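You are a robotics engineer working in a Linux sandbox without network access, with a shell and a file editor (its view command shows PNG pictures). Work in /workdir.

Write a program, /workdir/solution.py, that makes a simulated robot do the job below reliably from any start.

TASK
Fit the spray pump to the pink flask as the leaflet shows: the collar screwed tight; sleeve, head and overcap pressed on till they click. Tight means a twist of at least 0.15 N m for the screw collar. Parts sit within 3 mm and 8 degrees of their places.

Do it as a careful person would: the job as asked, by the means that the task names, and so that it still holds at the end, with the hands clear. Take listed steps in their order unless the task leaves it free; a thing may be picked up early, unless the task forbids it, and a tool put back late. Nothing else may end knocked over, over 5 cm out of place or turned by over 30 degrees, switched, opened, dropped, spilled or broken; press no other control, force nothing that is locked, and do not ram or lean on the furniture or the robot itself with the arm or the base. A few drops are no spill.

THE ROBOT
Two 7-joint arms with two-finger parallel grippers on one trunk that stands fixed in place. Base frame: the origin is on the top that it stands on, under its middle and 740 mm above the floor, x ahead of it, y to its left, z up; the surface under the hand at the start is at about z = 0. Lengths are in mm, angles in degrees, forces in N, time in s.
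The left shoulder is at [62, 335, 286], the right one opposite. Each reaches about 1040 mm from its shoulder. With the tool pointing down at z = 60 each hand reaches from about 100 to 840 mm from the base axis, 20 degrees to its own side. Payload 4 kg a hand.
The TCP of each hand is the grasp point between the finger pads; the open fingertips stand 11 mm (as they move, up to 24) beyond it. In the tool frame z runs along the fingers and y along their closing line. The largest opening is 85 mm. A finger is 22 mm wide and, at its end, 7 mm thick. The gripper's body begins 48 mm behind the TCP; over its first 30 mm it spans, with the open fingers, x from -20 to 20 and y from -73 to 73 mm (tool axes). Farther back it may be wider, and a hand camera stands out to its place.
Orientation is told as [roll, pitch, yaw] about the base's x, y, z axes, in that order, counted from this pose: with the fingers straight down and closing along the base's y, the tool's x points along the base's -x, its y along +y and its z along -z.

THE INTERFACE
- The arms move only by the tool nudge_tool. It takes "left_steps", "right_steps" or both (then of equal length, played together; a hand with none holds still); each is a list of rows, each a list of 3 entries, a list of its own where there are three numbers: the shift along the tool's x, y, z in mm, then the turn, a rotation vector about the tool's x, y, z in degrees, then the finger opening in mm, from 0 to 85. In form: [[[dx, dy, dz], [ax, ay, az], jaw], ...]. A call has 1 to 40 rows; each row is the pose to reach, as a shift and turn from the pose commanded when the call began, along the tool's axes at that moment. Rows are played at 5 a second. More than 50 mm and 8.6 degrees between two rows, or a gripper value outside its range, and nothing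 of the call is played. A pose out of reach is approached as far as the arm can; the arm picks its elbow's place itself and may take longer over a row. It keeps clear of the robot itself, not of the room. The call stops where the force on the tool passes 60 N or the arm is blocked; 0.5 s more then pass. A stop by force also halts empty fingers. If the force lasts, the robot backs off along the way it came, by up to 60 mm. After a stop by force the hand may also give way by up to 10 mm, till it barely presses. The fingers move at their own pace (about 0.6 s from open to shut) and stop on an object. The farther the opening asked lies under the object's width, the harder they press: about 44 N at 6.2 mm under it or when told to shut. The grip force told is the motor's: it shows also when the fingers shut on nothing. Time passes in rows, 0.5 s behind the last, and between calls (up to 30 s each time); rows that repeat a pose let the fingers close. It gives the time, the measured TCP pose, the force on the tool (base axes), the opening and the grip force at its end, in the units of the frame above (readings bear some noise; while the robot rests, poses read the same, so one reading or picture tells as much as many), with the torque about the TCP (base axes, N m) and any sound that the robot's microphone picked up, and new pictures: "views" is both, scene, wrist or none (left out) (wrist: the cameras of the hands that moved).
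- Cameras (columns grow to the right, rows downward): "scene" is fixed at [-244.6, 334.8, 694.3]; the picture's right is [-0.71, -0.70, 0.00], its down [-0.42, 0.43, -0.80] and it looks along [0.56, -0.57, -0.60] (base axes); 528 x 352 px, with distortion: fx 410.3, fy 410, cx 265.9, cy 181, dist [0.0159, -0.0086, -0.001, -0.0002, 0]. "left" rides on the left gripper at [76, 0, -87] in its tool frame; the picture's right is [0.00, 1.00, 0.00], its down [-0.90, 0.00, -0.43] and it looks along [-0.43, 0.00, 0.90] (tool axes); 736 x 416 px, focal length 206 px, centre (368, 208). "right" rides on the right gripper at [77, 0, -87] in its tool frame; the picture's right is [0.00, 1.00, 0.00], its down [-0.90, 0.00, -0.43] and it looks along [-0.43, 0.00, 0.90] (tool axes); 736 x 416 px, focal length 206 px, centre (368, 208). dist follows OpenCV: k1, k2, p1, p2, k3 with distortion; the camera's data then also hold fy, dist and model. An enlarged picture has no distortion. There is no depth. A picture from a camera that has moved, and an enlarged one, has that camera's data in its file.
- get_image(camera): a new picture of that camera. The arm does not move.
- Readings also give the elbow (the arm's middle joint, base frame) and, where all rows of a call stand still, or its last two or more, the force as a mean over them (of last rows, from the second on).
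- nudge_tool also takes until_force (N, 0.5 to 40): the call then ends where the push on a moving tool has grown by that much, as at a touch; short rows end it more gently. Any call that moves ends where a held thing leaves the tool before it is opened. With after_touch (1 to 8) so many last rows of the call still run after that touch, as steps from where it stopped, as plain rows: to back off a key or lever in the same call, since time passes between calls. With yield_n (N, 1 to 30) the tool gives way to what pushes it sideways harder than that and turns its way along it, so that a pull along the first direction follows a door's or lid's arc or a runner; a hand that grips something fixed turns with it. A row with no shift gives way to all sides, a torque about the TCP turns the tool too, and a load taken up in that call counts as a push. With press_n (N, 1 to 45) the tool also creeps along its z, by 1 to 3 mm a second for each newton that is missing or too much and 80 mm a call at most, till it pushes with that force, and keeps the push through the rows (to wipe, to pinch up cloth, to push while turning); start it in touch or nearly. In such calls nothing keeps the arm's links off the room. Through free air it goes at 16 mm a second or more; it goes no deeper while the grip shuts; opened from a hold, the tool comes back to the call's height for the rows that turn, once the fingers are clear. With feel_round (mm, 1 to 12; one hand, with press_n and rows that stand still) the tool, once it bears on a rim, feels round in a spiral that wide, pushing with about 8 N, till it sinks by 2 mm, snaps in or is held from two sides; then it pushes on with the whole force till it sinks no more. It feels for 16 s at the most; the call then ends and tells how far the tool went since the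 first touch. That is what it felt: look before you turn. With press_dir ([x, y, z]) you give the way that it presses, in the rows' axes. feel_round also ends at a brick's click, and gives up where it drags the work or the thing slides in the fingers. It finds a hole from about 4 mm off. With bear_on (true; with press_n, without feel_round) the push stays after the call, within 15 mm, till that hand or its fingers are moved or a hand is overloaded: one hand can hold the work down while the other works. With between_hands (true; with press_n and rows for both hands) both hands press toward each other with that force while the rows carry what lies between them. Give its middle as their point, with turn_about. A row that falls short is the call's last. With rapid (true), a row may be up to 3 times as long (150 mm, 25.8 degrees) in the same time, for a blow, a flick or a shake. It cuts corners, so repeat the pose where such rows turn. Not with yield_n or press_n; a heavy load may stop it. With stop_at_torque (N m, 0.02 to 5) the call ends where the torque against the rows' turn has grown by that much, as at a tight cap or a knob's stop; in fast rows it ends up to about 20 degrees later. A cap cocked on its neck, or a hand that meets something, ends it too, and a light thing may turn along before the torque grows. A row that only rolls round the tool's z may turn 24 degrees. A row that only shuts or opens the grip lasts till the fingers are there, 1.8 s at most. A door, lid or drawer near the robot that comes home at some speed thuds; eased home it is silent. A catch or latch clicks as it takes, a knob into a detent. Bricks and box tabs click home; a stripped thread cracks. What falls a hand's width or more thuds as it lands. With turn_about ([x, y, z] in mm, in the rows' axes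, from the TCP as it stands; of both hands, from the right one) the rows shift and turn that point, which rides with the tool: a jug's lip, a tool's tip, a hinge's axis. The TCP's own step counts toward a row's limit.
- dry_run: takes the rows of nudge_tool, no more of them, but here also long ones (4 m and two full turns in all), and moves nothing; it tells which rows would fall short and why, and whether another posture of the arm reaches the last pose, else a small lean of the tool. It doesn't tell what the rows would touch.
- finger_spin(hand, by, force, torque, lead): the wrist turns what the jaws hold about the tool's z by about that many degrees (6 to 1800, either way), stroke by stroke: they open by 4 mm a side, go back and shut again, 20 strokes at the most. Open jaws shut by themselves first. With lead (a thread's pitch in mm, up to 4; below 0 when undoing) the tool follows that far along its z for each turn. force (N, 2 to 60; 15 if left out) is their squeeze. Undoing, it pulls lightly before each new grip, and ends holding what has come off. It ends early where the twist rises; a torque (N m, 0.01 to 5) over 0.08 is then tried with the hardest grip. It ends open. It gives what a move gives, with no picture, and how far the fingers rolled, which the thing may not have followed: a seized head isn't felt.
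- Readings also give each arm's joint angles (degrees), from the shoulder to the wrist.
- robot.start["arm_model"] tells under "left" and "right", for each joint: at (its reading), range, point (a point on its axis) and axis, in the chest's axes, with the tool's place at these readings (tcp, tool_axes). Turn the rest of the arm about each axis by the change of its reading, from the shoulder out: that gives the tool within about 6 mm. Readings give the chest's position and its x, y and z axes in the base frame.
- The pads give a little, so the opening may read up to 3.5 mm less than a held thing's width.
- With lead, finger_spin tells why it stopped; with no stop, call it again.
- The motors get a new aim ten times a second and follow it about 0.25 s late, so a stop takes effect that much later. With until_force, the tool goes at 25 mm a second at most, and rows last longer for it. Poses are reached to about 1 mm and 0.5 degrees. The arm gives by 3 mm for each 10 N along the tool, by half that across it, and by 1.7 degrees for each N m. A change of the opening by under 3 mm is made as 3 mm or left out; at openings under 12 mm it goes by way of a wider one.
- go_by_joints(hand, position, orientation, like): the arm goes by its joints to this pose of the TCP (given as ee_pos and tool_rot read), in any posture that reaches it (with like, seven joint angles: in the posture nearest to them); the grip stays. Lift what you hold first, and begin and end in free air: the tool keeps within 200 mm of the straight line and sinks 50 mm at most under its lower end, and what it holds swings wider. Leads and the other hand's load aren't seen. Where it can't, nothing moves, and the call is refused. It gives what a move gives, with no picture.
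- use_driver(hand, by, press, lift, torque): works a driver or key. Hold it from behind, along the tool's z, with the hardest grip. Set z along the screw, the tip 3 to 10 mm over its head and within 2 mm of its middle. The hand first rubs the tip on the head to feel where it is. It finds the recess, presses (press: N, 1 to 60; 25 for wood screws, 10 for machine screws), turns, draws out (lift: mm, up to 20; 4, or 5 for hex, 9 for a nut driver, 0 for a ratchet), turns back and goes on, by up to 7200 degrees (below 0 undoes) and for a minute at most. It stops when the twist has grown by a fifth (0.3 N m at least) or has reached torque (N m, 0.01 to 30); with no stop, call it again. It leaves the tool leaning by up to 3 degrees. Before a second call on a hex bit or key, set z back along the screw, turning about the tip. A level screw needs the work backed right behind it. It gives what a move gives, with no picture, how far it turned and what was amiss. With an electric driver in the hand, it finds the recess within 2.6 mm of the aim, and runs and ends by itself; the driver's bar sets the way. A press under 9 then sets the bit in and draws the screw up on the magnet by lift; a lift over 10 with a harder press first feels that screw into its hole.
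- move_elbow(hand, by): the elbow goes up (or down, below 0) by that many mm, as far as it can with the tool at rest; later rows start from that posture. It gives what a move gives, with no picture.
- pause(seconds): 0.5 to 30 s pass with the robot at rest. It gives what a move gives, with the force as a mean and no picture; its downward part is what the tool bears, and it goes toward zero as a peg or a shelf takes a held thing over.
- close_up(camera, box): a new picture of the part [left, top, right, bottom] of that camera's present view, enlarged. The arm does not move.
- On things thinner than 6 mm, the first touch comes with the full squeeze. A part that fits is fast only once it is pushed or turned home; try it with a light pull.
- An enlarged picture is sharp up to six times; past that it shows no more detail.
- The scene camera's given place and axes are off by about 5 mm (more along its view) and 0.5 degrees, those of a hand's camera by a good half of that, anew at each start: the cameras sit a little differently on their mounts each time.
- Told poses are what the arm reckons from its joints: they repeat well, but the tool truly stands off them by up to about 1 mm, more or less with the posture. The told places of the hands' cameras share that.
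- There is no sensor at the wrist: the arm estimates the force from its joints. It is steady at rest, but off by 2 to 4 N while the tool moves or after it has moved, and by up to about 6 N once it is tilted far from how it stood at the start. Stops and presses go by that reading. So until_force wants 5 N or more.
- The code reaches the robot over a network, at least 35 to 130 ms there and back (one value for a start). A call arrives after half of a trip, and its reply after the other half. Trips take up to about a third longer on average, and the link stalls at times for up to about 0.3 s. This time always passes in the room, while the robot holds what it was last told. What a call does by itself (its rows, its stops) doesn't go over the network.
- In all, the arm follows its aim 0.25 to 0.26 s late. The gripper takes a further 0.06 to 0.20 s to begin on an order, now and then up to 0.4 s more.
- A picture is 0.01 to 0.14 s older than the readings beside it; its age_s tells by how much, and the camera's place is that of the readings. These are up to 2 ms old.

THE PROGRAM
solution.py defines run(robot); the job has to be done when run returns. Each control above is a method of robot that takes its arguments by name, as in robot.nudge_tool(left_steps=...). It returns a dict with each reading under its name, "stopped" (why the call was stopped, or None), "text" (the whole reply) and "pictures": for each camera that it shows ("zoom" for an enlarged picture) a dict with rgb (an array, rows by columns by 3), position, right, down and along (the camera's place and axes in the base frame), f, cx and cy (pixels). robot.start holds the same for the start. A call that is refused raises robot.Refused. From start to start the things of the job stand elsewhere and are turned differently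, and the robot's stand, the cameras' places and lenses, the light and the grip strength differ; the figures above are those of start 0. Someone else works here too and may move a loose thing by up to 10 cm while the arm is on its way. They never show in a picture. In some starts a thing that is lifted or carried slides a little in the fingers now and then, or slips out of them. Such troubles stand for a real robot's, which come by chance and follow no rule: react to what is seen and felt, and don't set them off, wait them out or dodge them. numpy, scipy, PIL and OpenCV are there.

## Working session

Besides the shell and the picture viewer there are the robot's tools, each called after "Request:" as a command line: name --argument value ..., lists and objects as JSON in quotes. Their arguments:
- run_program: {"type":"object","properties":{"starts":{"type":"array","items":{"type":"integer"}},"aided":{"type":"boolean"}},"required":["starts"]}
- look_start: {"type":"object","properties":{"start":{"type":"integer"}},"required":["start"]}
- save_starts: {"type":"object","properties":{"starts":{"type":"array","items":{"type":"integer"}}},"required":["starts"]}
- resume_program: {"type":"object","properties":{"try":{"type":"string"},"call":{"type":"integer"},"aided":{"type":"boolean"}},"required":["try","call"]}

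Start 0 reads:
time: 0.0
left_ee_pos: [542.7, 4.3, 300.7]
left_tool_rot: [-0.1, 0.0, 0.0]
left_force: [0.0, 0.0, 0.0]
left_wrist_torque: [0.0, 0.0, 0.0]
left_gripper_width: 85.0
left_finger_force: 0.0
left_joint angles: [26.7, 40.8, -17.8, 49.9, 11.4, 90.6, 139.9]
left_elbow: [306.9, 212.0, 606.2]
right_ee_pos: [434.0, -431.9, 356.3]
right_tool_rot: [-0.1, -0.1, 0.0]
right_force: [0.0, 0.0, 0.0]
right_wrist_torque: [0.0, 0.0, 0.0]
right_gripper_width: 85.0
right_finger_force: 0.1
right_joint angles: [38.9, 19.3, 76.0, 87.7, -18.7, 87.5, -142.8]
right_elbow: [179.0, -246.9, 680.8]
chest position: [0.0, 0.1, 285.9]
chest axes: [[1.0, 0.0004, 0.0], [-0.0004, 1.0, 0.0], [0.0, 0.0, 1.0]]
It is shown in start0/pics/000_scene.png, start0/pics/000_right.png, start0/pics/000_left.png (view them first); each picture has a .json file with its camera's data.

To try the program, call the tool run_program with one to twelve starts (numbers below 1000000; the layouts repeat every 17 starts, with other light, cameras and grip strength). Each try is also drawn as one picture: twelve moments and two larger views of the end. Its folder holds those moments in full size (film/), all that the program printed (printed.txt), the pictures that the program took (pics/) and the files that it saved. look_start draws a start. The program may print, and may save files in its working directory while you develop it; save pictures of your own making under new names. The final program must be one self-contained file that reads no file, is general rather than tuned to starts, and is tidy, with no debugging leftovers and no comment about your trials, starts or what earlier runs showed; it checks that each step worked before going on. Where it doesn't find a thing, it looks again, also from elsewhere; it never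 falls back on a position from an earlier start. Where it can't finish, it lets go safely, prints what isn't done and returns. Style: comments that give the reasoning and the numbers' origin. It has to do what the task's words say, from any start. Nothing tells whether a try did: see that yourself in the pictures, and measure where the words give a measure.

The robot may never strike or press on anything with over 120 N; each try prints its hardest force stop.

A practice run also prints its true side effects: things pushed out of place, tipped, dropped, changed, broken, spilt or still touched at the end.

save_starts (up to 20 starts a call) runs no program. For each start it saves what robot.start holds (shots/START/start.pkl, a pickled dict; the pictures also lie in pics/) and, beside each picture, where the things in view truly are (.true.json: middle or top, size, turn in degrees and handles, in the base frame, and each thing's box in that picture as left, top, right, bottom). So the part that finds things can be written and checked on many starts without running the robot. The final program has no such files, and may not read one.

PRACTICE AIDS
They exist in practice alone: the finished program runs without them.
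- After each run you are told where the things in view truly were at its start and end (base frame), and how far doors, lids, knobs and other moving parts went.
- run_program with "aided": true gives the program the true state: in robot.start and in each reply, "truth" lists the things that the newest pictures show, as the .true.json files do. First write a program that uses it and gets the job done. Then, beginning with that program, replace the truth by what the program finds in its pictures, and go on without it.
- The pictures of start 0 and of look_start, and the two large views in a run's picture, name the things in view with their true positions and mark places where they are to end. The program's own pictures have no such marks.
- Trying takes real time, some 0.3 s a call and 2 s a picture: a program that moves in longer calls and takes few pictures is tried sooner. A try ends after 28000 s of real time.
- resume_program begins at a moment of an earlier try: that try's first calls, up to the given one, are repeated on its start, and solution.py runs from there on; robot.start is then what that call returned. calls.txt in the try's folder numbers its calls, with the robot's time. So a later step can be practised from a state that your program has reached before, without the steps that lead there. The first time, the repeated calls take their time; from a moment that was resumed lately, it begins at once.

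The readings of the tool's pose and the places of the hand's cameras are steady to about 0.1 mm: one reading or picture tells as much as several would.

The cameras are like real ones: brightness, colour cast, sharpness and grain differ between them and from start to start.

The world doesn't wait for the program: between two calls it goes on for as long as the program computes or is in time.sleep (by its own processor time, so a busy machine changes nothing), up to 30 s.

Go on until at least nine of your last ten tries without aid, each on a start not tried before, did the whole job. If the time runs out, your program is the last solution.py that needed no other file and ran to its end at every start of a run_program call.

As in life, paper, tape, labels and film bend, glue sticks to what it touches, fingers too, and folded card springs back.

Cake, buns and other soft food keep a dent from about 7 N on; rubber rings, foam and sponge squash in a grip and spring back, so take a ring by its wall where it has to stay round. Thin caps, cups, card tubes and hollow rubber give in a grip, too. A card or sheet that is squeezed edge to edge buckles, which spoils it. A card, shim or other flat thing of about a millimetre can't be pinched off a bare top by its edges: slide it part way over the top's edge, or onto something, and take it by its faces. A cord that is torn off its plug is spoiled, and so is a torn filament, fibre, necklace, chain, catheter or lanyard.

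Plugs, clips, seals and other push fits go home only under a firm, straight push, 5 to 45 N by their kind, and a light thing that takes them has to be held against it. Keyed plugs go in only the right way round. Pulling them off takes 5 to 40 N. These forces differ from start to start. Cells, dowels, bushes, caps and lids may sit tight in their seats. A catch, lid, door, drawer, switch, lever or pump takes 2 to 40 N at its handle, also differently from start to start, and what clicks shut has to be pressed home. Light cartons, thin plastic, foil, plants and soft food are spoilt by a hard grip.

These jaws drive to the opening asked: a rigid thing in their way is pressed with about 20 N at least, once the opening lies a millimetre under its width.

```bash
cd /workdir; ls -laR . | head -50; cat start0/pics/*.json; nproc; free -g; python3 -c "import cv2, numpy, scipy; print(cv2.__version__, numpy.__version__, scipy.__version__)"
```

```text
.:
total 16
drwxr-xr-x  4 agent agent 4096 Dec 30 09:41 .
drwxr-xr-x 22 root  root  4096 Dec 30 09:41 ..
drwxr-xr-x  2 agent agent 4096 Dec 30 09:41 pics
drwxr-xr-x  3 agent agent 4096 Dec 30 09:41 start0

./pics:
total 8
drwxr-xr-x 2 agent agent 4096 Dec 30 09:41 .
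drwxr-xr-x 4 agent agent 4096 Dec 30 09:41 ..

./start0:
total 12
drwxr-xr-x 3 agent agent 4096 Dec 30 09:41 .
drwxr-xr-x 4 agent agent 4096 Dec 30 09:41 ..
drwxr-xr-x 2 agent agent 4096 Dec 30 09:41 pics

./start0/pics:
total 1040
drwxr-xr-x 2 agent agent   4096 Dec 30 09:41 .
drwxr-xr-x 3 agent agent   4096 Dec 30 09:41 ..
-rw-r--r-- 1 agent agent    192 Jan  1  1970 000_left.json
-rw-r--r-- 1 agent agent 433652 Jan  1  1970 000_left.png
-rw-r--r-- 1 agent agent    192 Jan  1  1970 000_right.json
-rw-r--r-- 1 agent agent 351566 Jan  1  1970 000_right.png
-rw-r--r-- 1 agent agent    275 Jan  1  1970 000_scene.json
-rw-r--r-- 1 agent agent 254164 Jan  1  1970 000_scene.png
{"position": [467.3, 5.0, 387.5], "right": [0.0005, 1.0, -0.0007], "down": [0.9031, -0.0002, 0.4294], "along": [0.4294, -0.0009, -0.9031], "f": 205.5, "cx": 368.0, "cy": 208.0, "age_s": 0.035}{"position": [356.9, -431.9, 442.4], "right": [-0.0003, 1.0, -0.0002], "down": [0.9027, 0.0003, 0.4303], "along": [0.4303, -0.0, -0.9027], "f": 205.5, "cx": 368.0, "cy": 208.0, "age_s": 0.046}{"position": [-244.6, 334.8, 694.3], "right": [-0.7103, -0.7039, 0.0], "down": [-0.4245, 0.4284, -0.7976], "along": [0.5614, -0.5666, -0.6032], "f": 410.3, "cx": 265.9, "cy": 181.0, "fy": 410.0, "dist": [0.0159, -0.0086, -0.001, -0.0002, 0], "model": "radial", "age_s": 0.05}2
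               total        used        free      shared  buff/cache   available
Mem:               3           0           3           0           0           3
Swap:              0           0           0
4.12.0 2.3.5 1.16.1
```

View /workdir/start0/pics/000_scene.png

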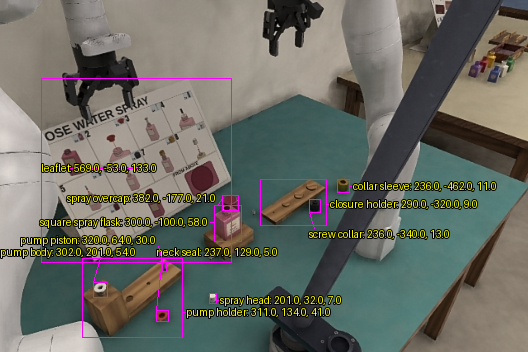

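View /workdir/start0/pics/000_left.png

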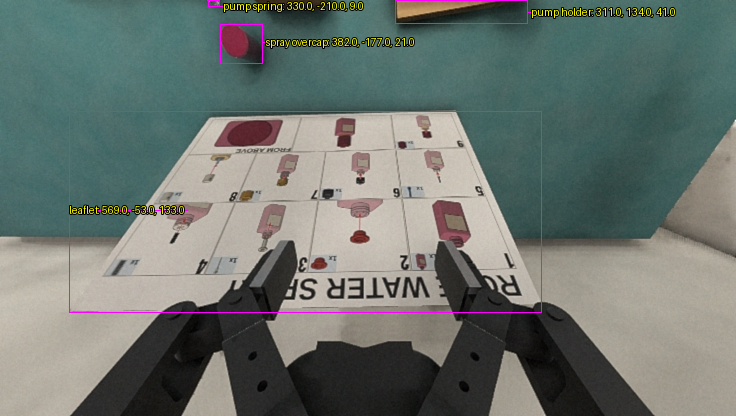

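View /workdir/start0/pics/000_right.png

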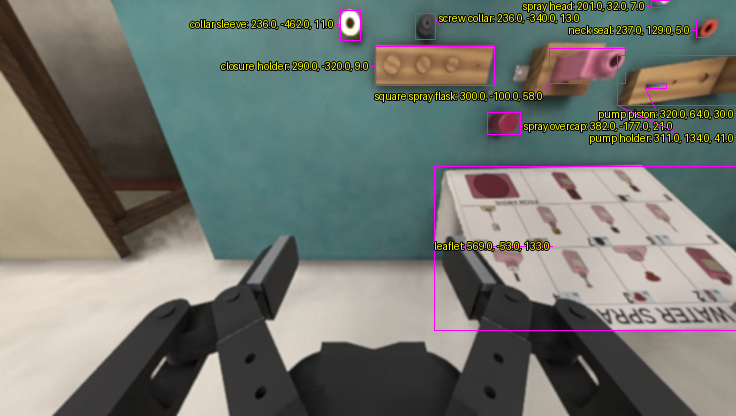

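Request:
save_starts --starts '[0,1,2,3,4,5,6,7,8,9,10,11,12,13,14,15,16]'

```text
shots/0: start.pkl, pics/000_scene.true.json, pics/000_right.true.json, pics/000_left.true.json
shots/1: start.pkl, pics/000_scene.true.json, pics/000_right.true.json, pics/000_left.true.json
shots/2: start.pkl, pics/000_scene.true.json, pics/000_right.true.json, pics/000_left.true.json
shots/3: start.pkl, pics/000_scene.true.json, pics/000_right.true.json, pics/000_left.true.json
shots/4: start.pkl, pics/000_scene.true.json, pics/000_right.true.json, pics/000_left.true.json
shots/5: start.pkl, pics/000_scene.true.json, pics/000_right.true.json, pics/000_left.true.json
shots/6: start.pkl, pics/000_scene.true.json, pics/000_right.true.json, pics/000_left.true.json
shots/7: start.pkl, pics/000_scene.true.json, pics/000_right.true.json, pics/000_left.true.json
shots/8: start.pkl, pics/000_scene.true.json, pics/000_right.true.json, pics/000_left.true.json
shots/9: start.pkl, pics/000_scene.true.json, pics/000_right.true.json, pics/000_left.true.json
shots/10: start.pkl, pics/000_scene.true.json, pics/000_right.true.json, pics/000_left.true.json
shots/11: start.pkl, pics/000_scene.true.json, pics/000_right.true.json, pics/000_left.true.json
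shots/12: start.pkl, pics/000_scene.true.json, pics/000_right.true.json, pics/000_left.true.json
shots/13: start.pkl, pics/000_scene.true.json, pics/000_right.true.json, pics/000_left.true.json
shots/14: start.pkl, pics/000_scene.true.json, pics/000_right.true.json, pics/000_left.true.json
shots/15: start.pkl, pics/000_scene.true.json, pics/000_right.true.json, pics/000_left.true.json
shots/16: start.pkl, pics/000_scene.true.json, pics/000_right.true.json, pics/000_left.true.json
```

Request:
look_start --start 1

```text
time: 0.0
left_ee_pos: [395.3, 438.5, 341.1]
left_tool_rot: [0.0, 0.0, 0.0]
left_force: [0.0, 0.0, 0.0]
left_wrist_torque: [0.0, 0.0, 0.0]
left_gripper_width: 85.3
left_finger_force: 0.1
left_joint angles: [27.1, 6.8, 51.7, 95.2, -5.4, 80.6, -154.7]
left_elbow: [112.0, 311.9, 703.1]
right_ee_pos: [375.3, -22.7, 369.7]
right_tool_rot: [0.0, 0.0, 0.0]
right_force: [0.0, 0.0, 0.0]
right_wrist_torque: [0.0, 0.0, 0.0]
right_gripper_width: 85.3
right_finger_force: 0.1
right_joint angles: [44.4, 17.4, 0.5, 74.0, -0.2, 88.5, 136.1]
right_elbow: [154.0, -246.0, 686.9]
chest position: [0.1, -0.1, 285.8]
chest axes: [[1.0, 0.0, 0.0], [0.0, 1.0, 0.0], [0.0, 0.0, 1.0]]
pictures: runs/002_start1/pics/000_scene.png, runs/002_start1/pics/000_right.png, runs/002_start1/pics/000_left.png
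```

```bash
cd /workdir; python3 -c "
import json,pickle
for c in ['scene','left','right']:
    print(c); 
    t=json.load(open(f'shots/0/pics/000_{c}.true.json'))
    print(json.dumps(t)[:4000])
s=pickle.load(open('shots/0/start.pkl','rb'))
for k,v in s.items():
    if k!='pictures': print(k, ':', v)
print({k:(v if k!='rgb' else v.shape) for k,v in s['pictures']['scene'].items()})
"
```

```text
scene
{"time_s": 0.0, "things": [{"name": "neck seal", "centre": [237.0, 129.0, 5.0], "size": [22.0, 22.0, 10.0], "yaw": 41.0, "tilt": 0, "foot_top_z": [0.0, 10.0], "box": [156, 310, 168, 321]}, {"name": "pump body", "centre": [302.0, 201.0, 54.0], "size": [21.0, 20.0, 92.0], "yaw": -82.0, "tilt": 1, "foot_top_z": [8.0, 100.0], "box": [93, 282, 107, 297]}, {"name": "pump spring", "centre": [330.0, -210.0, 9.0], "size": [6.0, 6.0, 18.0], "yaw": -87.0, "tilt": 0, "foot_top_z": [0.0, 18.0]}, {"name": "pump piston", "centre": [320.0, 64.0, 30.0], "size": [7.0, 7.0, 28.0], "yaw": -82.0, "tilt": 0, "foot_top_z": [16.0, 44.0], "box": [162, 262, 166, 271]}, {"name": "screw collar", "centre": [236.0, -340.0, 13.0], "size": [27.0, 27.0, 25.0], "yaw": -33.0, "tilt": 0, "foot_top_z": [0.0, 25.0], "box": [309, 199, 320, 212]}, {"name": "collar sleeve", "centre": [236.0, -462.0, 11.0], "size": [32.0, 32.0, 22.0], "yaw": -110.0, "tilt": 0, "foot_top_z": [0.0, 23.0], "box": [337, 179, 349, 192]}, {"name": "spray head", "centre": [201.0, 32.0, 7.0], "size": [13.0, 13.0, 14.0], "yaw": -144.0, "tilt": 0, "foot_top_z": [0.0, 14.0], "box": [209, 293, 216, 303]}, {"name": "spray overcap", "centre": [382.0, -177.0, 21.0], "size": [37.0, 37.0, 41.0], "yaw": 67.0, "tilt": 0, "foot_top_z": [0.0, 41.0], "box": [222, 195, 238, 210]}, {"name": "leaflet", "centre": [569.0, -53.0, 133.0], "size": [420.0, 193.0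, 265.0], "yaw": -88.0, "tilt": 0, "foot_top_z": [0.0, 265.0], "box": [41, 78, 231, 262]}, {"name": "square spray flask", "centre": [300.0, -100.0, 58.0], "size": [50.0, 36.0, 100.0], "yaw": -90.0, "tilt": 0, "foot_top_z": [8.0, 108.0], "box": [214, 205, 241, 241]}, {"name": "closure holder", "centre": [290.0, -320.0, 9.0], "size": [200.0, 56.0, 17.0], "yaw": -90.0, "tilt": 0, "foot_top_z": [0.0, 17.0], "box": [260, 179, 326, 225]}, {"name": "pump holder", "centre": [311.0, 134.0, 41.0], "size": [184.0, 56.0, 82.0], "yaw": -82.0, "tilt": 0, "foot_top_z": [0.0, 82.0], "box": [82, 258, 182, 337]}]}
left
{"time_s": 0.0, "things": [{"name": "neck seal", "centre": [237.0, 129.0, 5.0], "size": [22.0, 22.0, 10.0], "yaw": 41.0, "tilt": 0, "foot_top_z": [0.0, 10.0]}, {"name": "pump body", "centre": [302.0, 201.0, 54.0], "size": [21.0, 20.0, 92.0], "yaw": -82.0, "tilt": 1, "foot_top_z": [8.0, 100.0]}, {"name": "pump spring", "centre": [330.0, -210.0, 9.0], "size": [6.0, 6.0, 18.0], "yaw": -87.0, "tilt": 0, "foot_top_z": [0.0, 18.0], "box": [208, 0, 219, 6]}, {"name": "pump piston", "centre": [320.0, 64.0, 30.0], "size": [7.0, 7.0, 28.0], "yaw": -82.0, "tilt": 0, "foot_top_z": [16.0, 44.0]}, {"name": "screw collar", "centre": [236.0, -340.0, 13.0], "size": [27.0, 27.0, 25.0], "yaw": -33.0, "tilt": 0, "foot_top_z": [0.0, 25.0]}, {"name": "collar sleeve", "centre": [236.0, -462.0, 11.0], "size": [32.0, 32.0, 22.0], "yaw": -110.0, "tilt": 0, "foot_top_z": [0.0, 23.0]}, {"name": "spray head", "centre": [201.0, 32.0, 7.0], "size": [13.0, 13.0, 14.0], "yaw": -144.0, "tilt": 0, "foot_top_z": [0.0, 14.0]}, {"name": "spray overcap", "centre": [382.0, -177.0, 21.0], "size": [37.0, 37.0, 41.0], "yaw": 67.0, "tilt": 0, "foot_top_z": [0.0, 41.0], "box": [220, 24, 262, 63]}, {"name": "leaflet",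 "centre": [569.0, -53.0, 133.0], "size": [420.0, 193.0, 265.0], "yaw": -88.0, "tilt": 0, "foot_top_z": [0.0, 265.0], "box": [69, 111, 541, 312]}, {"name": "square spray flask", "centre": [300.0, -100.0, 58.0], "size": [50.0, 36.0, 100.0], "yaw": -90.0, "tilt": 0, "foot_top_z": [8.0, 108.0]}, {"name": "closure holder", "centre": [290.0, -320.0, 9.0], "size": [200.0, 56.0, 17.0], "yaw": -90.0, "tilt": 0, "foot_top_z": [0.0, 17.0]}, {"name": "pump holder", "centre": [311.0, 134.0, 41.0], "size": [184.0, 56.0, 82.0], "yaw": -82.0, "tilt": 0, "foot_top_z": [0.0, 82.0], "box": [395, 0, 527, 23]}]}
right
{"time_s": 0.0, "things": [{"name": "neck seal", "centre": [237.0, 129.0, 5.0], "size": [22.0, 22.0, 10.0], "yaw": 41.0, "tilt": 0, "foot_top_z": [0.0, 10.0], "box": [696, 19, 717, 37]}, {"name": "pump body", "centre": [302.0, 201.0, 54.0], "size": [21.0, 20.0, 92.0], "yaw": -82.0, "tilt": 1, "foot_top_z": [8.0, 100.0]}, {"name": "pump spring", "centre": [330.0, -210.0, 9.0], "size": [6.0, 6.0, 18.0], "yaw": -87.0, "tilt": 0, "foot_top_z": [0.0, 18.0]}, {"name": "pump piston", "centre": [320.0, 64.0, 30.0], "size": [7.0, 7.0, 28.0], "yaw": -82.0, "tilt": 0, "foot_top_z": [16.0, 44.0], "box": [645, 83, 666, 88]}, {"name": "screw collar", "centre": [236.0, -340.0, 13.0], "size": [27.0, 27.0, 25.0], "yaw": -33.0, "tilt": 0, "foot_top_z": [0.0, 25.0], "box": [415, 13, 435, 39]}, {"name": "collar sleeve", "centre": [236.0, -462.0, 11.0], "size": [32.0, 32.0, 22.0], "yaw": -110.0, "tilt": 0, "foot_top_z": [0.0, 23.0], "box": [340, 10, 360, 40]}, {"name": "spray head", "centre": [201.0, 32.0, 7.0], "size": [13.0, 13.0, 14.0], "yaw": -144.0, "tilt": 0, "foot_top_z": [0.0, 14.0], "box": [651, 0, 669, 7]}, {"name": "spray overcap", "centre": [382.0, -177.0, 21.0], "size": [37.0, 37.0, 41.0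], "yaw": 67.0, "tilt": 0, "foot_top_z": [0.0, 41.0], "box": [487, 112, 520, 134]}, {"name": "leaflet", "centre": [569.0, -53.0, 133.0], "size": [420.0, 193.0, 265.0], "yaw": -88.0, "tilt": 0, "foot_top_z": [0.0, 265.0], "box": [434, 166, 736, 330]}, {"name": "square spray flask", "centre": [300.0, -100.0, 58.0], "size": [50.0, 36.0, 100.0], "yaw": -90.0, "tilt": 0, "foot_top_z": [8.0, 108.0], "box": [549, 48, 625, 83]}, {"name": "closure holder", "centre": [290.0, -320.0, 9.0], "size": [200.0, 56.0, 17.0], "yaw": -90.0, "tilt": 0, "foot_top_z": [0.0, 17.0], "box": [375, 46, 494, 85]}, {"name": "pump holder", "centre": [311.0, 134.0, 41.0], "size": [184.0, 56.0, 82.0], "yaw": -82.0, "tilt": 0, "foot_top_z": [0.0, 82.0], "box": [617, 55, 736, 105]}]}
stopped : None
text : time: 0.0
left_ee_pos: [542.7, 4.3, 300.7]
left_tool_rot: [-0.1, 0.0, 0.0]
left_force: [0.0, 0.0, 0.0]
left_wrist_torque: [0.0, 0.0, 0.0]
left_gripper_width: 85.0
left_finger_force: 0.0
left_joint angles: [26.7, 40.8, -17.8, 49.9, 11.4, 90.6, 139.9]
left_elbow: [306.9, 212.0, 606.2]
right_ee_pos: [434.0, -431.9, 356.3]
right_tool_rot: [-0.1, -0.1, 0.0]
right_force: [0.0, 0.0, 0.0]
right_wrist_torque: [0.0, 0.0, 0.0]
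right_gripper_width: 85.0
right_finger_force: 0.1
right_joint angles: [38.9, 19.3, 76.0, 87.7, -18.7, 87.5, -142.8]
right_elbow: [179.0, -246.9, 680.8]
chest position: [0.0, 0.1, 285.9]
chest axes: [[1.0, 0.0004, 0.0], [-0.0004, 1.0, 0.0], [0.0, 0.0, 1.0]]
time : 0.0
left_ee_pos : [542.7, 4.3, 300.7]
left_tool_rot : [-0.1, 0.0, 0.0]
left_force : [0.0, 0.0, 0.0]
left_wrist_torque : [0.0, 0.0, 0.0]
left_gripper_width : 85.0
left_finger_force : 0.0
left_joint angles : [26.7, 40.8, -17.8, 49.9, 11.4, 90.6, 139.9]
left_elbow : [306.9, 212.0, 606.2]
right_ee_pos : [434.0, -431.9, 356.3]
right_tool_rot : [-0.1, -0.1, 0.0]
right_force : [0.0, 0.0, 0.0]
right_wrist_torque : [0.0, 0.0, 0.0]
right_gripper_width : 85.0
right_finger_force : 0.1
right_joint angles : [38.9, 19.3, 76.0, 87.7, -18.7, 87.5, -142.8]
right_elbow : [179.0, -246.9, 680.8]
chest position : [0.0, 0.1, 285.9]
chest axes : [[1.0, 0.0004, 0.0], [-0.0004, 1.0, 0.0], [0.0, 0.0, 1.0]]
arm_model : {'left': {'at': [26.66, 40.8, -17.76, 49.91, 11.44, 90.59, 139.88], 'range': [[-175.0, 175.0], [-126.0, 126.0], [-175.0, 175.0], [2.0, 145.0], [-175.0, 175.0], [-117.0, 117.0], [-175.0, 175.0]], 'point': [[60.0, 330.0, -128.3], [62.4, 334.8, 0.0], [188.1, 278.8, 159.3], [306.9, 212.4, 319.8], [462.2, 73.2, 323.5], [543.0, 4.8, 324.7], [543.0, 4.4, 157.2]], 'axis': [[0.0, 0.0, -1.0], [0.4487, 0.8937, 0.0], [0.5839, -0.2932, 0.757], [0.6337, 0.7475, -0.1993], [0.7643, -0.6448, 0.0114], [0.6449, 0.7643, -0.001], [0.0002, -0.0015, -1.0]], 'slides': [False, False, False, False, False, False, False], 'tcp': [543.0, 4.1, 15.2], 'tool_axes': [[-1.0, 0.0006, -0.0002], [0.0006, 1.0, -0.0015], [0.0002, -0.0015, -1.0]]}, 'right': {'at': [38.86, 19.28, 76.01, 87.69, -18.7, 87.51, -142.82], 'range': [[-175.0, 175.0], [-126.0, 126.0], [-175.0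, 175.0], [2.0, 145.0], [-175.0, 175.0], [-117.0, 117.0], [-175.0, 175.0]], 'point': [[60.0, -330.0, -128.3], [63.4, -334.2, 0.0], [121.5, -295.6, 198.6], [179.1, -247.1, 395.2], [348.7, -368.1, 384.4], [433.1, -431.9, 380.0], [433.4, -431.9, 212.5]], 'axis': [[0.0, 0.0, 1.0], [-0.6274, 0.7787, 0.0], [-0.2571, -0.2072, -0.9439], [0.5616, 0.7629, -0.3204], [-0.7962, 0.6036, 0.0418], [0.6041, 0.7969, -0.0001], [-0.0012, 0.0011, 1.0]], 'slides': [False, False, False, False, False, False, False], 'tcp': [433.6, -432.1, 70.5], 'tool_axes': [[-1.0, -0.0002, -0.0012], [-0.0002, 1.0, -0.0011], [0.0012, -0.0011, -1.0]]}}
{'position': array([-244.6,  334.8,  694.3]), 'right': array([-0.7103, -0.7039,  0.    ]), 'down': array([-0.4245,  0.4284, -0.7976]), 'along': array([ 0.5614, -0.5666, -0.6032]), 'f': 410.3, 'cx': 265.9, 'cy': 181.0, 'fy': 410.0, 'dist': array([ 0.0159, -0.0086, -0.001 , -0.0002,  0.    ]), 'model': 'radial', 'age_s': 0.05, 'rgb': (352, 528, 3)}
```

View /workdir/runs/002_start1/pics/000_scene.png

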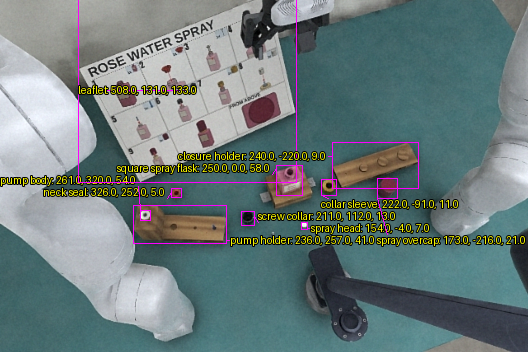

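View /workdir/runs/002_start1/pics/000_right.png

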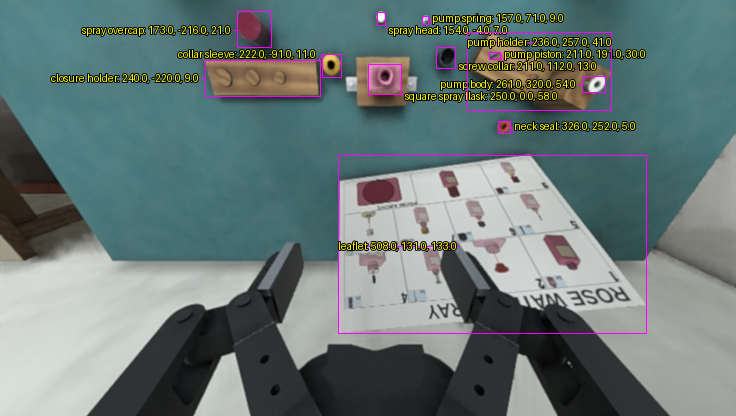

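```bash
cd /workdir; python3 -c "
import json,pickle
import numpy as np
from PIL import Image
names=None
for s in range(17):
    T={}
    for c in ['scene','left','right']:
        for t in json.load(open(f'shots/{s}/pics/000_{c}.true.json'))['things']:
            T[t['name']]=t
    st=pickle.load(open(f'shots/{s}/start.pkl','rb'))
    print('START',s,'L',st['left_ee_pos'],st['left_tool_rot'],'R',st['right_ee_pos'],st['right_tool_rot'],'cam',st['pictures']['scene']['position'], st['pictures']['scene']['f'], st['pictures']['left']['f'], st['chest position'])
    for n,t in T.items():
        print('   ',n.ljust(20),t['centre'],t['size'],t['yaw'],t['tilt'],t['foot_top_z'])
" > layouts.txt; head -80 layouts.txt; grep START layouts.txt
python3 -c "
from PIL import Image
import numpy as np
ims=[np.array(Image.open(f'/workdir/shots/{s}/pics/000_scene.png').convert('RGB')) for s in range(17)]
print([i.shape for i in ims])
ims.append(ims[0]*0)
for k in range(2):
    rows=[np.hstack(ims[k*9+3*r:k*9+3*r+3]) for r in range(3)]
    Image.fromarray(np.vstack(rows)).save(f'/workdir/pics/scenes{k}.png')
"
```

```text
START 0 L [542.7, 4.3, 300.7] [-0.1, 0.0, 0.0] R [434.0, -431.9, 356.3] [-0.1, -0.1, 0.0] cam [-244.6  334.8  694.3] 410.3 205.5 [0.0, 0.1, 285.9]
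    neck seal            [237.0, 129.0, 5.0] [22.0, 22.0, 10.0] 41.0 0 [0.0, 10.0]
    pump body            [302.0, 201.0, 54.0] [21.0, 20.0, 92.0] -82.0 1 [8.0, 100.0]
    pump spring          [330.0, -210.0, 9.0] [6.0, 6.0, 18.0] -87.0 0 [0.0, 18.0]
    pump piston          [320.0, 64.0, 30.0] [7.0, 7.0, 28.0] -82.0 0 [16.0, 44.0]
    screw collar         [236.0, -340.0, 13.0] [27.0, 27.0, 25.0] -33.0 0 [0.0, 25.0]
    collar sleeve        [236.0, -462.0, 11.0] [32.0, 32.0, 22.0] -110.0 0 [0.0, 23.0]
    spray head           [201.0, 32.0, 7.0] [13.0, 13.0, 14.0] -144.0 0 [0.0, 14.0]
    spray overcap        [382.0, -177.0, 21.0] [37.0, 37.0, 41.0] 67.0 0 [0.0, 41.0]
    leaflet              [569.0, -53.0, 133.0] [420.0, 193.0, 265.0] -88.0 0 [0.0, 265.0]
    square spray flask   [300.0, -100.0, 58.0] [50.0, 36.0, 100.0] -90.0 0 [8.0, 108.0]
    closure holder       [290.0, -320.0, 9.0] [200.0, 56.0, 17.0] -90.0 0 [0.0, 17.0]
    pump holder          [311.0, 134.0, 41.0] [184.0, 56.0, 82.0] -82.0 0 [0.0, 82.0]
START 1 L [395.3, 438.5, 341.1] [0.0, 0.0, 0.0] R [375.3, -22.7, 369.7] [0.0, 0.0, 0.0] cam [-118.6  178.9 1029.9] 464.1 205.5 [0.1, -0.1, 285.8]
    neck seal            [326.0, 252.0, 5.0] [22.0, 22.0, 10.0] 110.0 0 [0.0, 10.0]
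    pump body            [261.0, 320.0, 54.0] [21.0, 20.0, 92.0] -111.0 1 [8.0, 100.0]
    pump spring          [157.0, 71.0, 9.0] [6.0, 6.0, 18.0] 103.0 0 [0.0, 18.0]
    pump piston          [211.0, 191.0, 30.0] [7.0, 7.0, 28.0] -111.0 0 [16.0, 44.0]
    screw collar         [211.0, 112.0, 13.0] [27.0, 27.0, 25.0] -135.0 180 [0.0, 25.0]
    collar sleeve        [222.0, -91.0, 11.0] [32.0, 32.0, 22.0] 104.0 0 [0.0, 23.0]
    spray head           [154.0, -4.0, 7.0] [13.0, 13.0, 14.0] 14.0 0 [0.0, 14.0]
    spray overcap        [173.0, -216.0, 21.0] [37.0, 37.0, 41.0] 50.0 0 [0.0, 41.0]
    square spray flask   [250.0, 0.0, 58.0] [50.0, 36.0, 100.0] -90.0 0 [8.0, 108.0]
    leaflet              [508.0, 131.0, 133.0] [420.0, 193.0, 265.0] -82.0 0 [0.0, 265.0]
    pump holder          [236.0, 257.0, 41.0] [184.0, 56.0, 82.0] -111.0 0 [0.0, 82.0]
    closure holder       [240.0, -220.0, 9.0] [200.0, 56.0, 17.0] -90.0 0 [0.0, 17.0]
START 2 L [411.0, 206.5, 289.3] [0.0, 0.0, 0.0] R [478.6, -258.2, 343.0] [0.0, -0.1, -0.1] cam [ -53.7 -445.7  828.3] 375.4 205.5 [-0.0, -0.0, 285.8]
    neck seal            [417.0, 214.0, 5.0] [22.0, 22.0, 10.0] -134.0 0 [0.0, 10.0]
    pump body            [302.0, 272.0, 54.0] [21.0, 20.0, 92.0] -96.0 1 [8.0, 100.0]
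    pump piston          [287.0, 134.0, 30.0] [7.0, 7.0, 28.0] -96.0 0 [16.0, 44.0]
    screw collar         [262.0, 76.0, 13.0] [27.0, 27.0, 25.0] -25.0 0 [0.0, 25.0]
    collar sleeve        [408.0, -181.0, 11.0] [32.0, 32.0, 22.0] -24.0 0 [0.0, 23.0]
    spray head           [193.0, -285.0, 19.0] [13.0, 13.0, 14.0] -90.0 0 [12.0, 26.0]
    spray overcap        [226.0, -154.0, 18.0] [37.0, 37.0, 41.0] 170.0 90 [-7.0, 43.0]
    pump holder          [295.0, 204.0, 41.0] [184.0, 56.0, 82.0] -96.0 0 [0.0, 82.0]
    leaflet              [617.0, -107.0, 133.0] [420.0, 193.0, 265.0] -104.0 0 [0.0, 265.0]
    square spray flask   [350.0, -50.0, 58.0] [50.0, 36.0, 100.0] -90.0 0 [8.0, 108.0]
    closure holder       [213.0, -282.0, 9.0] [200.0, 56.0, 17.0] -87.0 0 [0.0, 17.0]
START 3 L [402.8, 221.4, 342.3] [0.0, 0.0, 0.0] R [444.6, -116.9, 284.0] [-0.1, -0.1, 0.0] cam [113.2 725.2 740.1] 457.0 205.5 [0.1, 0.1, 286.0]
    neck seal            [276.0, 174.0, 5.0] [22.0, 22.0, 10.0] -76.0 0 [0.0, 10.0]
    pump body            [360.0, 375.0, 54.0] [21.0, 20.0, 92.0] -107.0 0 [8.0, 100.0]
    pump spring          [374.0, 272.0, 3.0] [6.0, 6.0, 18.0] -53.0 90 [-1.0, 7.0]
    pump piston          [319.0, 242.0, 30.0] [7.0, 7.0, 28.0] -107.0 0 [16.0, 44.0]
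    screw collar         [247.0, -146.0, 13.0] [27.0, 27.0, 25.0] 54.0 0 [0.0, 25.0]
    collar sleeve        [424.0, -194.0, 11.0] [32.0, 32.0, 22.0] -171.0 0 [0.0, 23.0]
    spray head           [430.0, -14.0, 7.0] [13.0, 13.0, 14.0] 78.0 0 [0.0, 14.0]
    spray overcap        [276.0, -14.0, 21.0] [37.0, 37.0, 41.0] 139.0 0 [0.0, 41.0]
    square spray flask   [350.0, 50.0, 58.0] [50.0, 36.0, 100.0] -90.0 0 [8.0, 108.0]
    closure holder       [340.0, -170.0, 9.0] [200.0, 56.0, 17.0] -90.0 0 [0.0, 17.0]
    leaflet              [580.0, 71.0, 133.0] [420.0, 193.0, 265.0] -98.0 0 [0.0, 265.0]
    pump holder          [339.0, 309.0, 41.0] [184.0, 56.0, 82.0] -107.0 0 [0.0, 82.0]
START 4 L [468.5, 588.5, 289.6] [0.0, 0.0, 0.0] R [375.0, 29.3, 309.4] [0.0, 0.0, 0.0] cam [ -75.6   21.4 1118.2] 477.9 205.5 [0.0, 0.1, 285.8]
    neck seal            [370.0, 267.0, 5.0] [22.0, 22.0, 10.0] 78.0 0 [0.0, 10.0]
    pump body            [207.0, 300.0, 54.0] [21.0, 20.0, 92.0] -74.0 1 [8.0, 100.0]
    pump spring          [330.0, 294.0, 9.0] [6.0, 6.0, 18.0] -178.0 0 [0.0, 18.0]
    pump piston          [244.0, 167.0, 30.0] [7.0, 7.0, 28.0] -74.0 0 [16.0, 44.0]
    screw collar         [221.0, 80.0, 13.0] [27.0, 27.0, 25.0] 73.0 0 [0.0, 25.0]
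    collar sleeve        [232.0, -293.0, 11.0] [32.0, 32.0, 22.0] 112.0 0 [0.0, 23.0]
    spray head           [341.0, 55.0, 7.0] [13.0, 13.0, 14.0] -102.0 0 [0.0, 14.0]
    spray overcap        [360.0, -150.0, 21.0] [37.0, 37.0, 41.0] 70.0 0 [0.0, 41.0]
    square spray flask   [300.0, 0.0, 58.0] [50.0, 36.0, 100.0] -90.0 0 [8.0, 108.0]
    leaflet              [546.0, 104.0, 133.0] [420.0, 193.0, 265.0] -95.0 0 [0.0, 265.0]
    pump holder          [225.0, 234.0, 41.0] [184.0, 56.0, 82.0] -74.0 0 [0.0, 82.0]
    closure holder       [290.0, -220.0, 9.0] [200.0, 56.0, 17.0] -90.0 0 [0.0, 17.0]
START 5 L [543.6, -5.1, 318.4] [0.0, 0.0, 0.0] R [405.4, -495.7, 362.5] [0.0, -0.1, 0.0] cam [-17.3 292.8 866.5] 331.1 205.5 [-0.1, 0.0, 285.9]
    neck seal            [228.0, -76.0, 5.0] [22.0, 22.0, 10.0] -111.0 0 [0.0, 10.0]
    pump body            [205.0, 169.0, 54.0] [21.0, 20.0, 92.0] -117.0 1 [8.0, 100.0]
    pump spring          [359.0, 146.0, 9.0] [6.0, 6.0, 18.0] -109.0 0 [0.0, 18.0]
    screw collar         [388.0, -306.0, 17.0] [27.0, 27.0, 25.0] -46.0 27 [-3.0, 37.0]
    collar sleeve        [218.0, -354.0, 11.0] [32.0, 32.0, 22.0] 125.0 0 [0.0, 23.0]
    spray head           [262.0, -399.0, 7.0] [13.0, 13.0, 14.0] -40.0 0 [0.0, 14.0]
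    spray overcap        [235.0, -163.0, 21.0] [37.0, 37.0, 41.0] -77.0 0 [0.0, 41.0]
    leaflet              [547.0, -122.0, 133.0] [420.0, 193.0, 265.0] -87.0 0 [0.0, 265.0]
    square spray flask   [300.0, -50.0, 58.0] [50.0, 36.0, 100.0] -90.0 0 [8.0, 108.0]
    closure holder       [342.0, -289.0, 9.0] [200.0, 56.0, 17.0] -89.0 0 [0.0, 17.0]
START 6 L [453.9, 76.0, 385.7] [-0.1, 0.0, 0.1] R [453.5, -299.9, 327.1] [0.1, 0.0, 0.0] cam [-220.   413.1  662. ] 449.7 205.5 [0.1, -0.1, 285.8]
    neck seal            [217.0, -10.0, 5.0] [22.0, 22.0, 10.0] -89.0 0 [0.0, 10.0]
    pump body            [116.0, 53.0, 54.0] [21.0, 20.0, 92.0] -77.0 1 [8.0, 100.0]
    pump spring          [194.0, 120.0, 9.0] [6.0, 6.0, 18.0] -30.0 0 [0.0, 18.0]
    pump piston          [146.0, -82.0, 30.0] [7.0, 7.0, 28.0] -77.0 0 [16.0, 44.0]
START 0 L [542.7, 4.3, 300.7] [-0.1, 0.0, 0.0] R [434.0, -431.9, 356.3] [-0.1, -0.1, 0.0] cam [-244.6  334.8  694.3] 410.3 205.5 [0.0, 0.1, 285.9]
START 1 L [395.3, 438.5, 341.1] [0.0, 0.0, 0.0] R [375.3, -22.7, 369.7] [0.0, 0.0, 0.0] cam [-118.6  178.9 1029.9] 464.1 205.5 [0.1, -0.1, 285.8]
START 2 L [411.0, 206.5, 289.3] [0.0, 0.0, 0.0] R [478.6, -258.2, 343.0] [0.0, -0.1, -0.1] cam [ -53.7 -445.7  828.3] 375.4 205.5 [-0.0, -0.0, 285.8]
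START 3 L [402.8, 221.4, 342.3] [0.0, 0.0, 0.0] R [444.6, -116.9, 284.0] [-0.1, -0.1, 0.0] cam [113.2 725.2 740.1] 457.0 205.5 [0.1, 0.1, 286.0]
START 4 L [468.5, 588.5, 289.6] [0.0, 0.0, 0.0] R [375.0, 29.3, 309.4] [0.0, 0.0, 0.0] cam [ -75.6   21.4 1118.2] 477.9 205.5 [0.0, 0.1, 285.8]
START 5 L [543.6, -5.1, 318.4] [0.0, 0.0, 0.0] R [405.4, -495.7, 362.5] [0.0, -0.1, 0.0] cam [-17.3 292.8 866.5] 331.1 205.5 [-0.1, 0.0, 285.9]
START 6 L [453.9, 76.0, 385.7] [-0.1, 0.0, 0.1] R [453.5, -299.9, 327.1] [0.1, 0.0, 0.0] cam [-220.   413.1  662. ] 449.7 205.5 [0.1, -0.1, 285.8]
START 7 L [405.6, 215.3, 324.2] [0.0, 0.1, 0.1] R [405.7, -218.1, 345.5] [0.0, -0.1, -0.1] cam [1104.9  516.2  648.3] 477.9 205.5 [0.0, 0.1, 285.7]
START 8 L [474.0, 266.0, 282.4] [0.0, 0.0, 0.0] R [431.2, -160.0, 320.4] [0.0, 0.0, 0.1] cam [-328.2 -399.4  697.5] 450.5 205.5 [0.0, 0.1, 285.8]
START 9 L [539.4, 64.0, 330.3] [0.0, -0.1, 0.0] R [382.7, -254.7, 356.5] [0.1, 0.0, 0.0] cam [-219.5  367.8  723.9] 477.9 205.5 [0.0, -0.0, 285.6]
START 10 L [459.2, 29.4, 377.3] [-0.2, -0.1, 0.1] R [359.5, -287.5, 383.3] [0.1, 0.0, 0.1] cam [  11.3 -835.9  399.8] 433.2 205.5 [0.1, -0.1, 285.7]
START 11 L [372.4, 270.1, 390.4] [0.0, -0.2, 0.1] R [375.5, -19.3, 369.1] [0.0, 0.0, 0.0] cam [137.5 737.2 659.2] 429.3 205.5 [-0.1, 0.2, 285.7]
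START 12 L [540.8, 50.6, 334.6] [0.0, 0.1, 0.0] R [441.4, -388.1, 301.5] [0.0, 0.0, 0.0] cam [ 163.7 -827.   489.2] 441.5 205.5 [0.1, -0.2, 285.8]
START 13 L [387.4, 248.2, 323.1] [0.0, 0.0, 0.1] R [371.0, -61.6, 316.9] [0.0, 0.0, 0.0] cam [  -7.    22.6 1041.8] 474.8 205.5 [0.1, 0.0, 286.0]
START 14 L [453.4, 486.2, 323.3] [0.0, 0.0, 0.0] R [376.4, 11.7, 321.9] [0.0, -0.1, 0.0] cam [-154.3 -420.4  789.4] 477.9 205.5 [-0.1, 0.1, 285.8]
START 15 L [479.5, 403.7, 330.9] [0.0, 0.0, 0.0] R [376.0, -14.1, 306.3] [0.1, 0.0, 0.0] cam [129.2 853.9 470.6] 431.8 205.5 [-0.1, 0.0, 286.0]
START 16 L [469.6, 386.9, 315.1] [0.0, -0.1, -0.1] R [458.2, -29.9, 360.4] [0.1, 0.0, 0.1] cam [ -55.4  127.8 1008.6] 346.5 205.5 [0.1, 0.1, 286.0]
[(352, 528, 3), (352, 528, 3), (352, 528, 3), (352, 528, 3), (352, 528, 3), (352, 528, 3), (352, 528, 3), (352, 528, 3), (352, 528, 3), (352, 528, 3), (352, 528, 3), (352, 528, 3), (352, 528, 3), (352, 528, 3), (352, 528, 3), (352, 528, 3), (352, 528, 3)]
```

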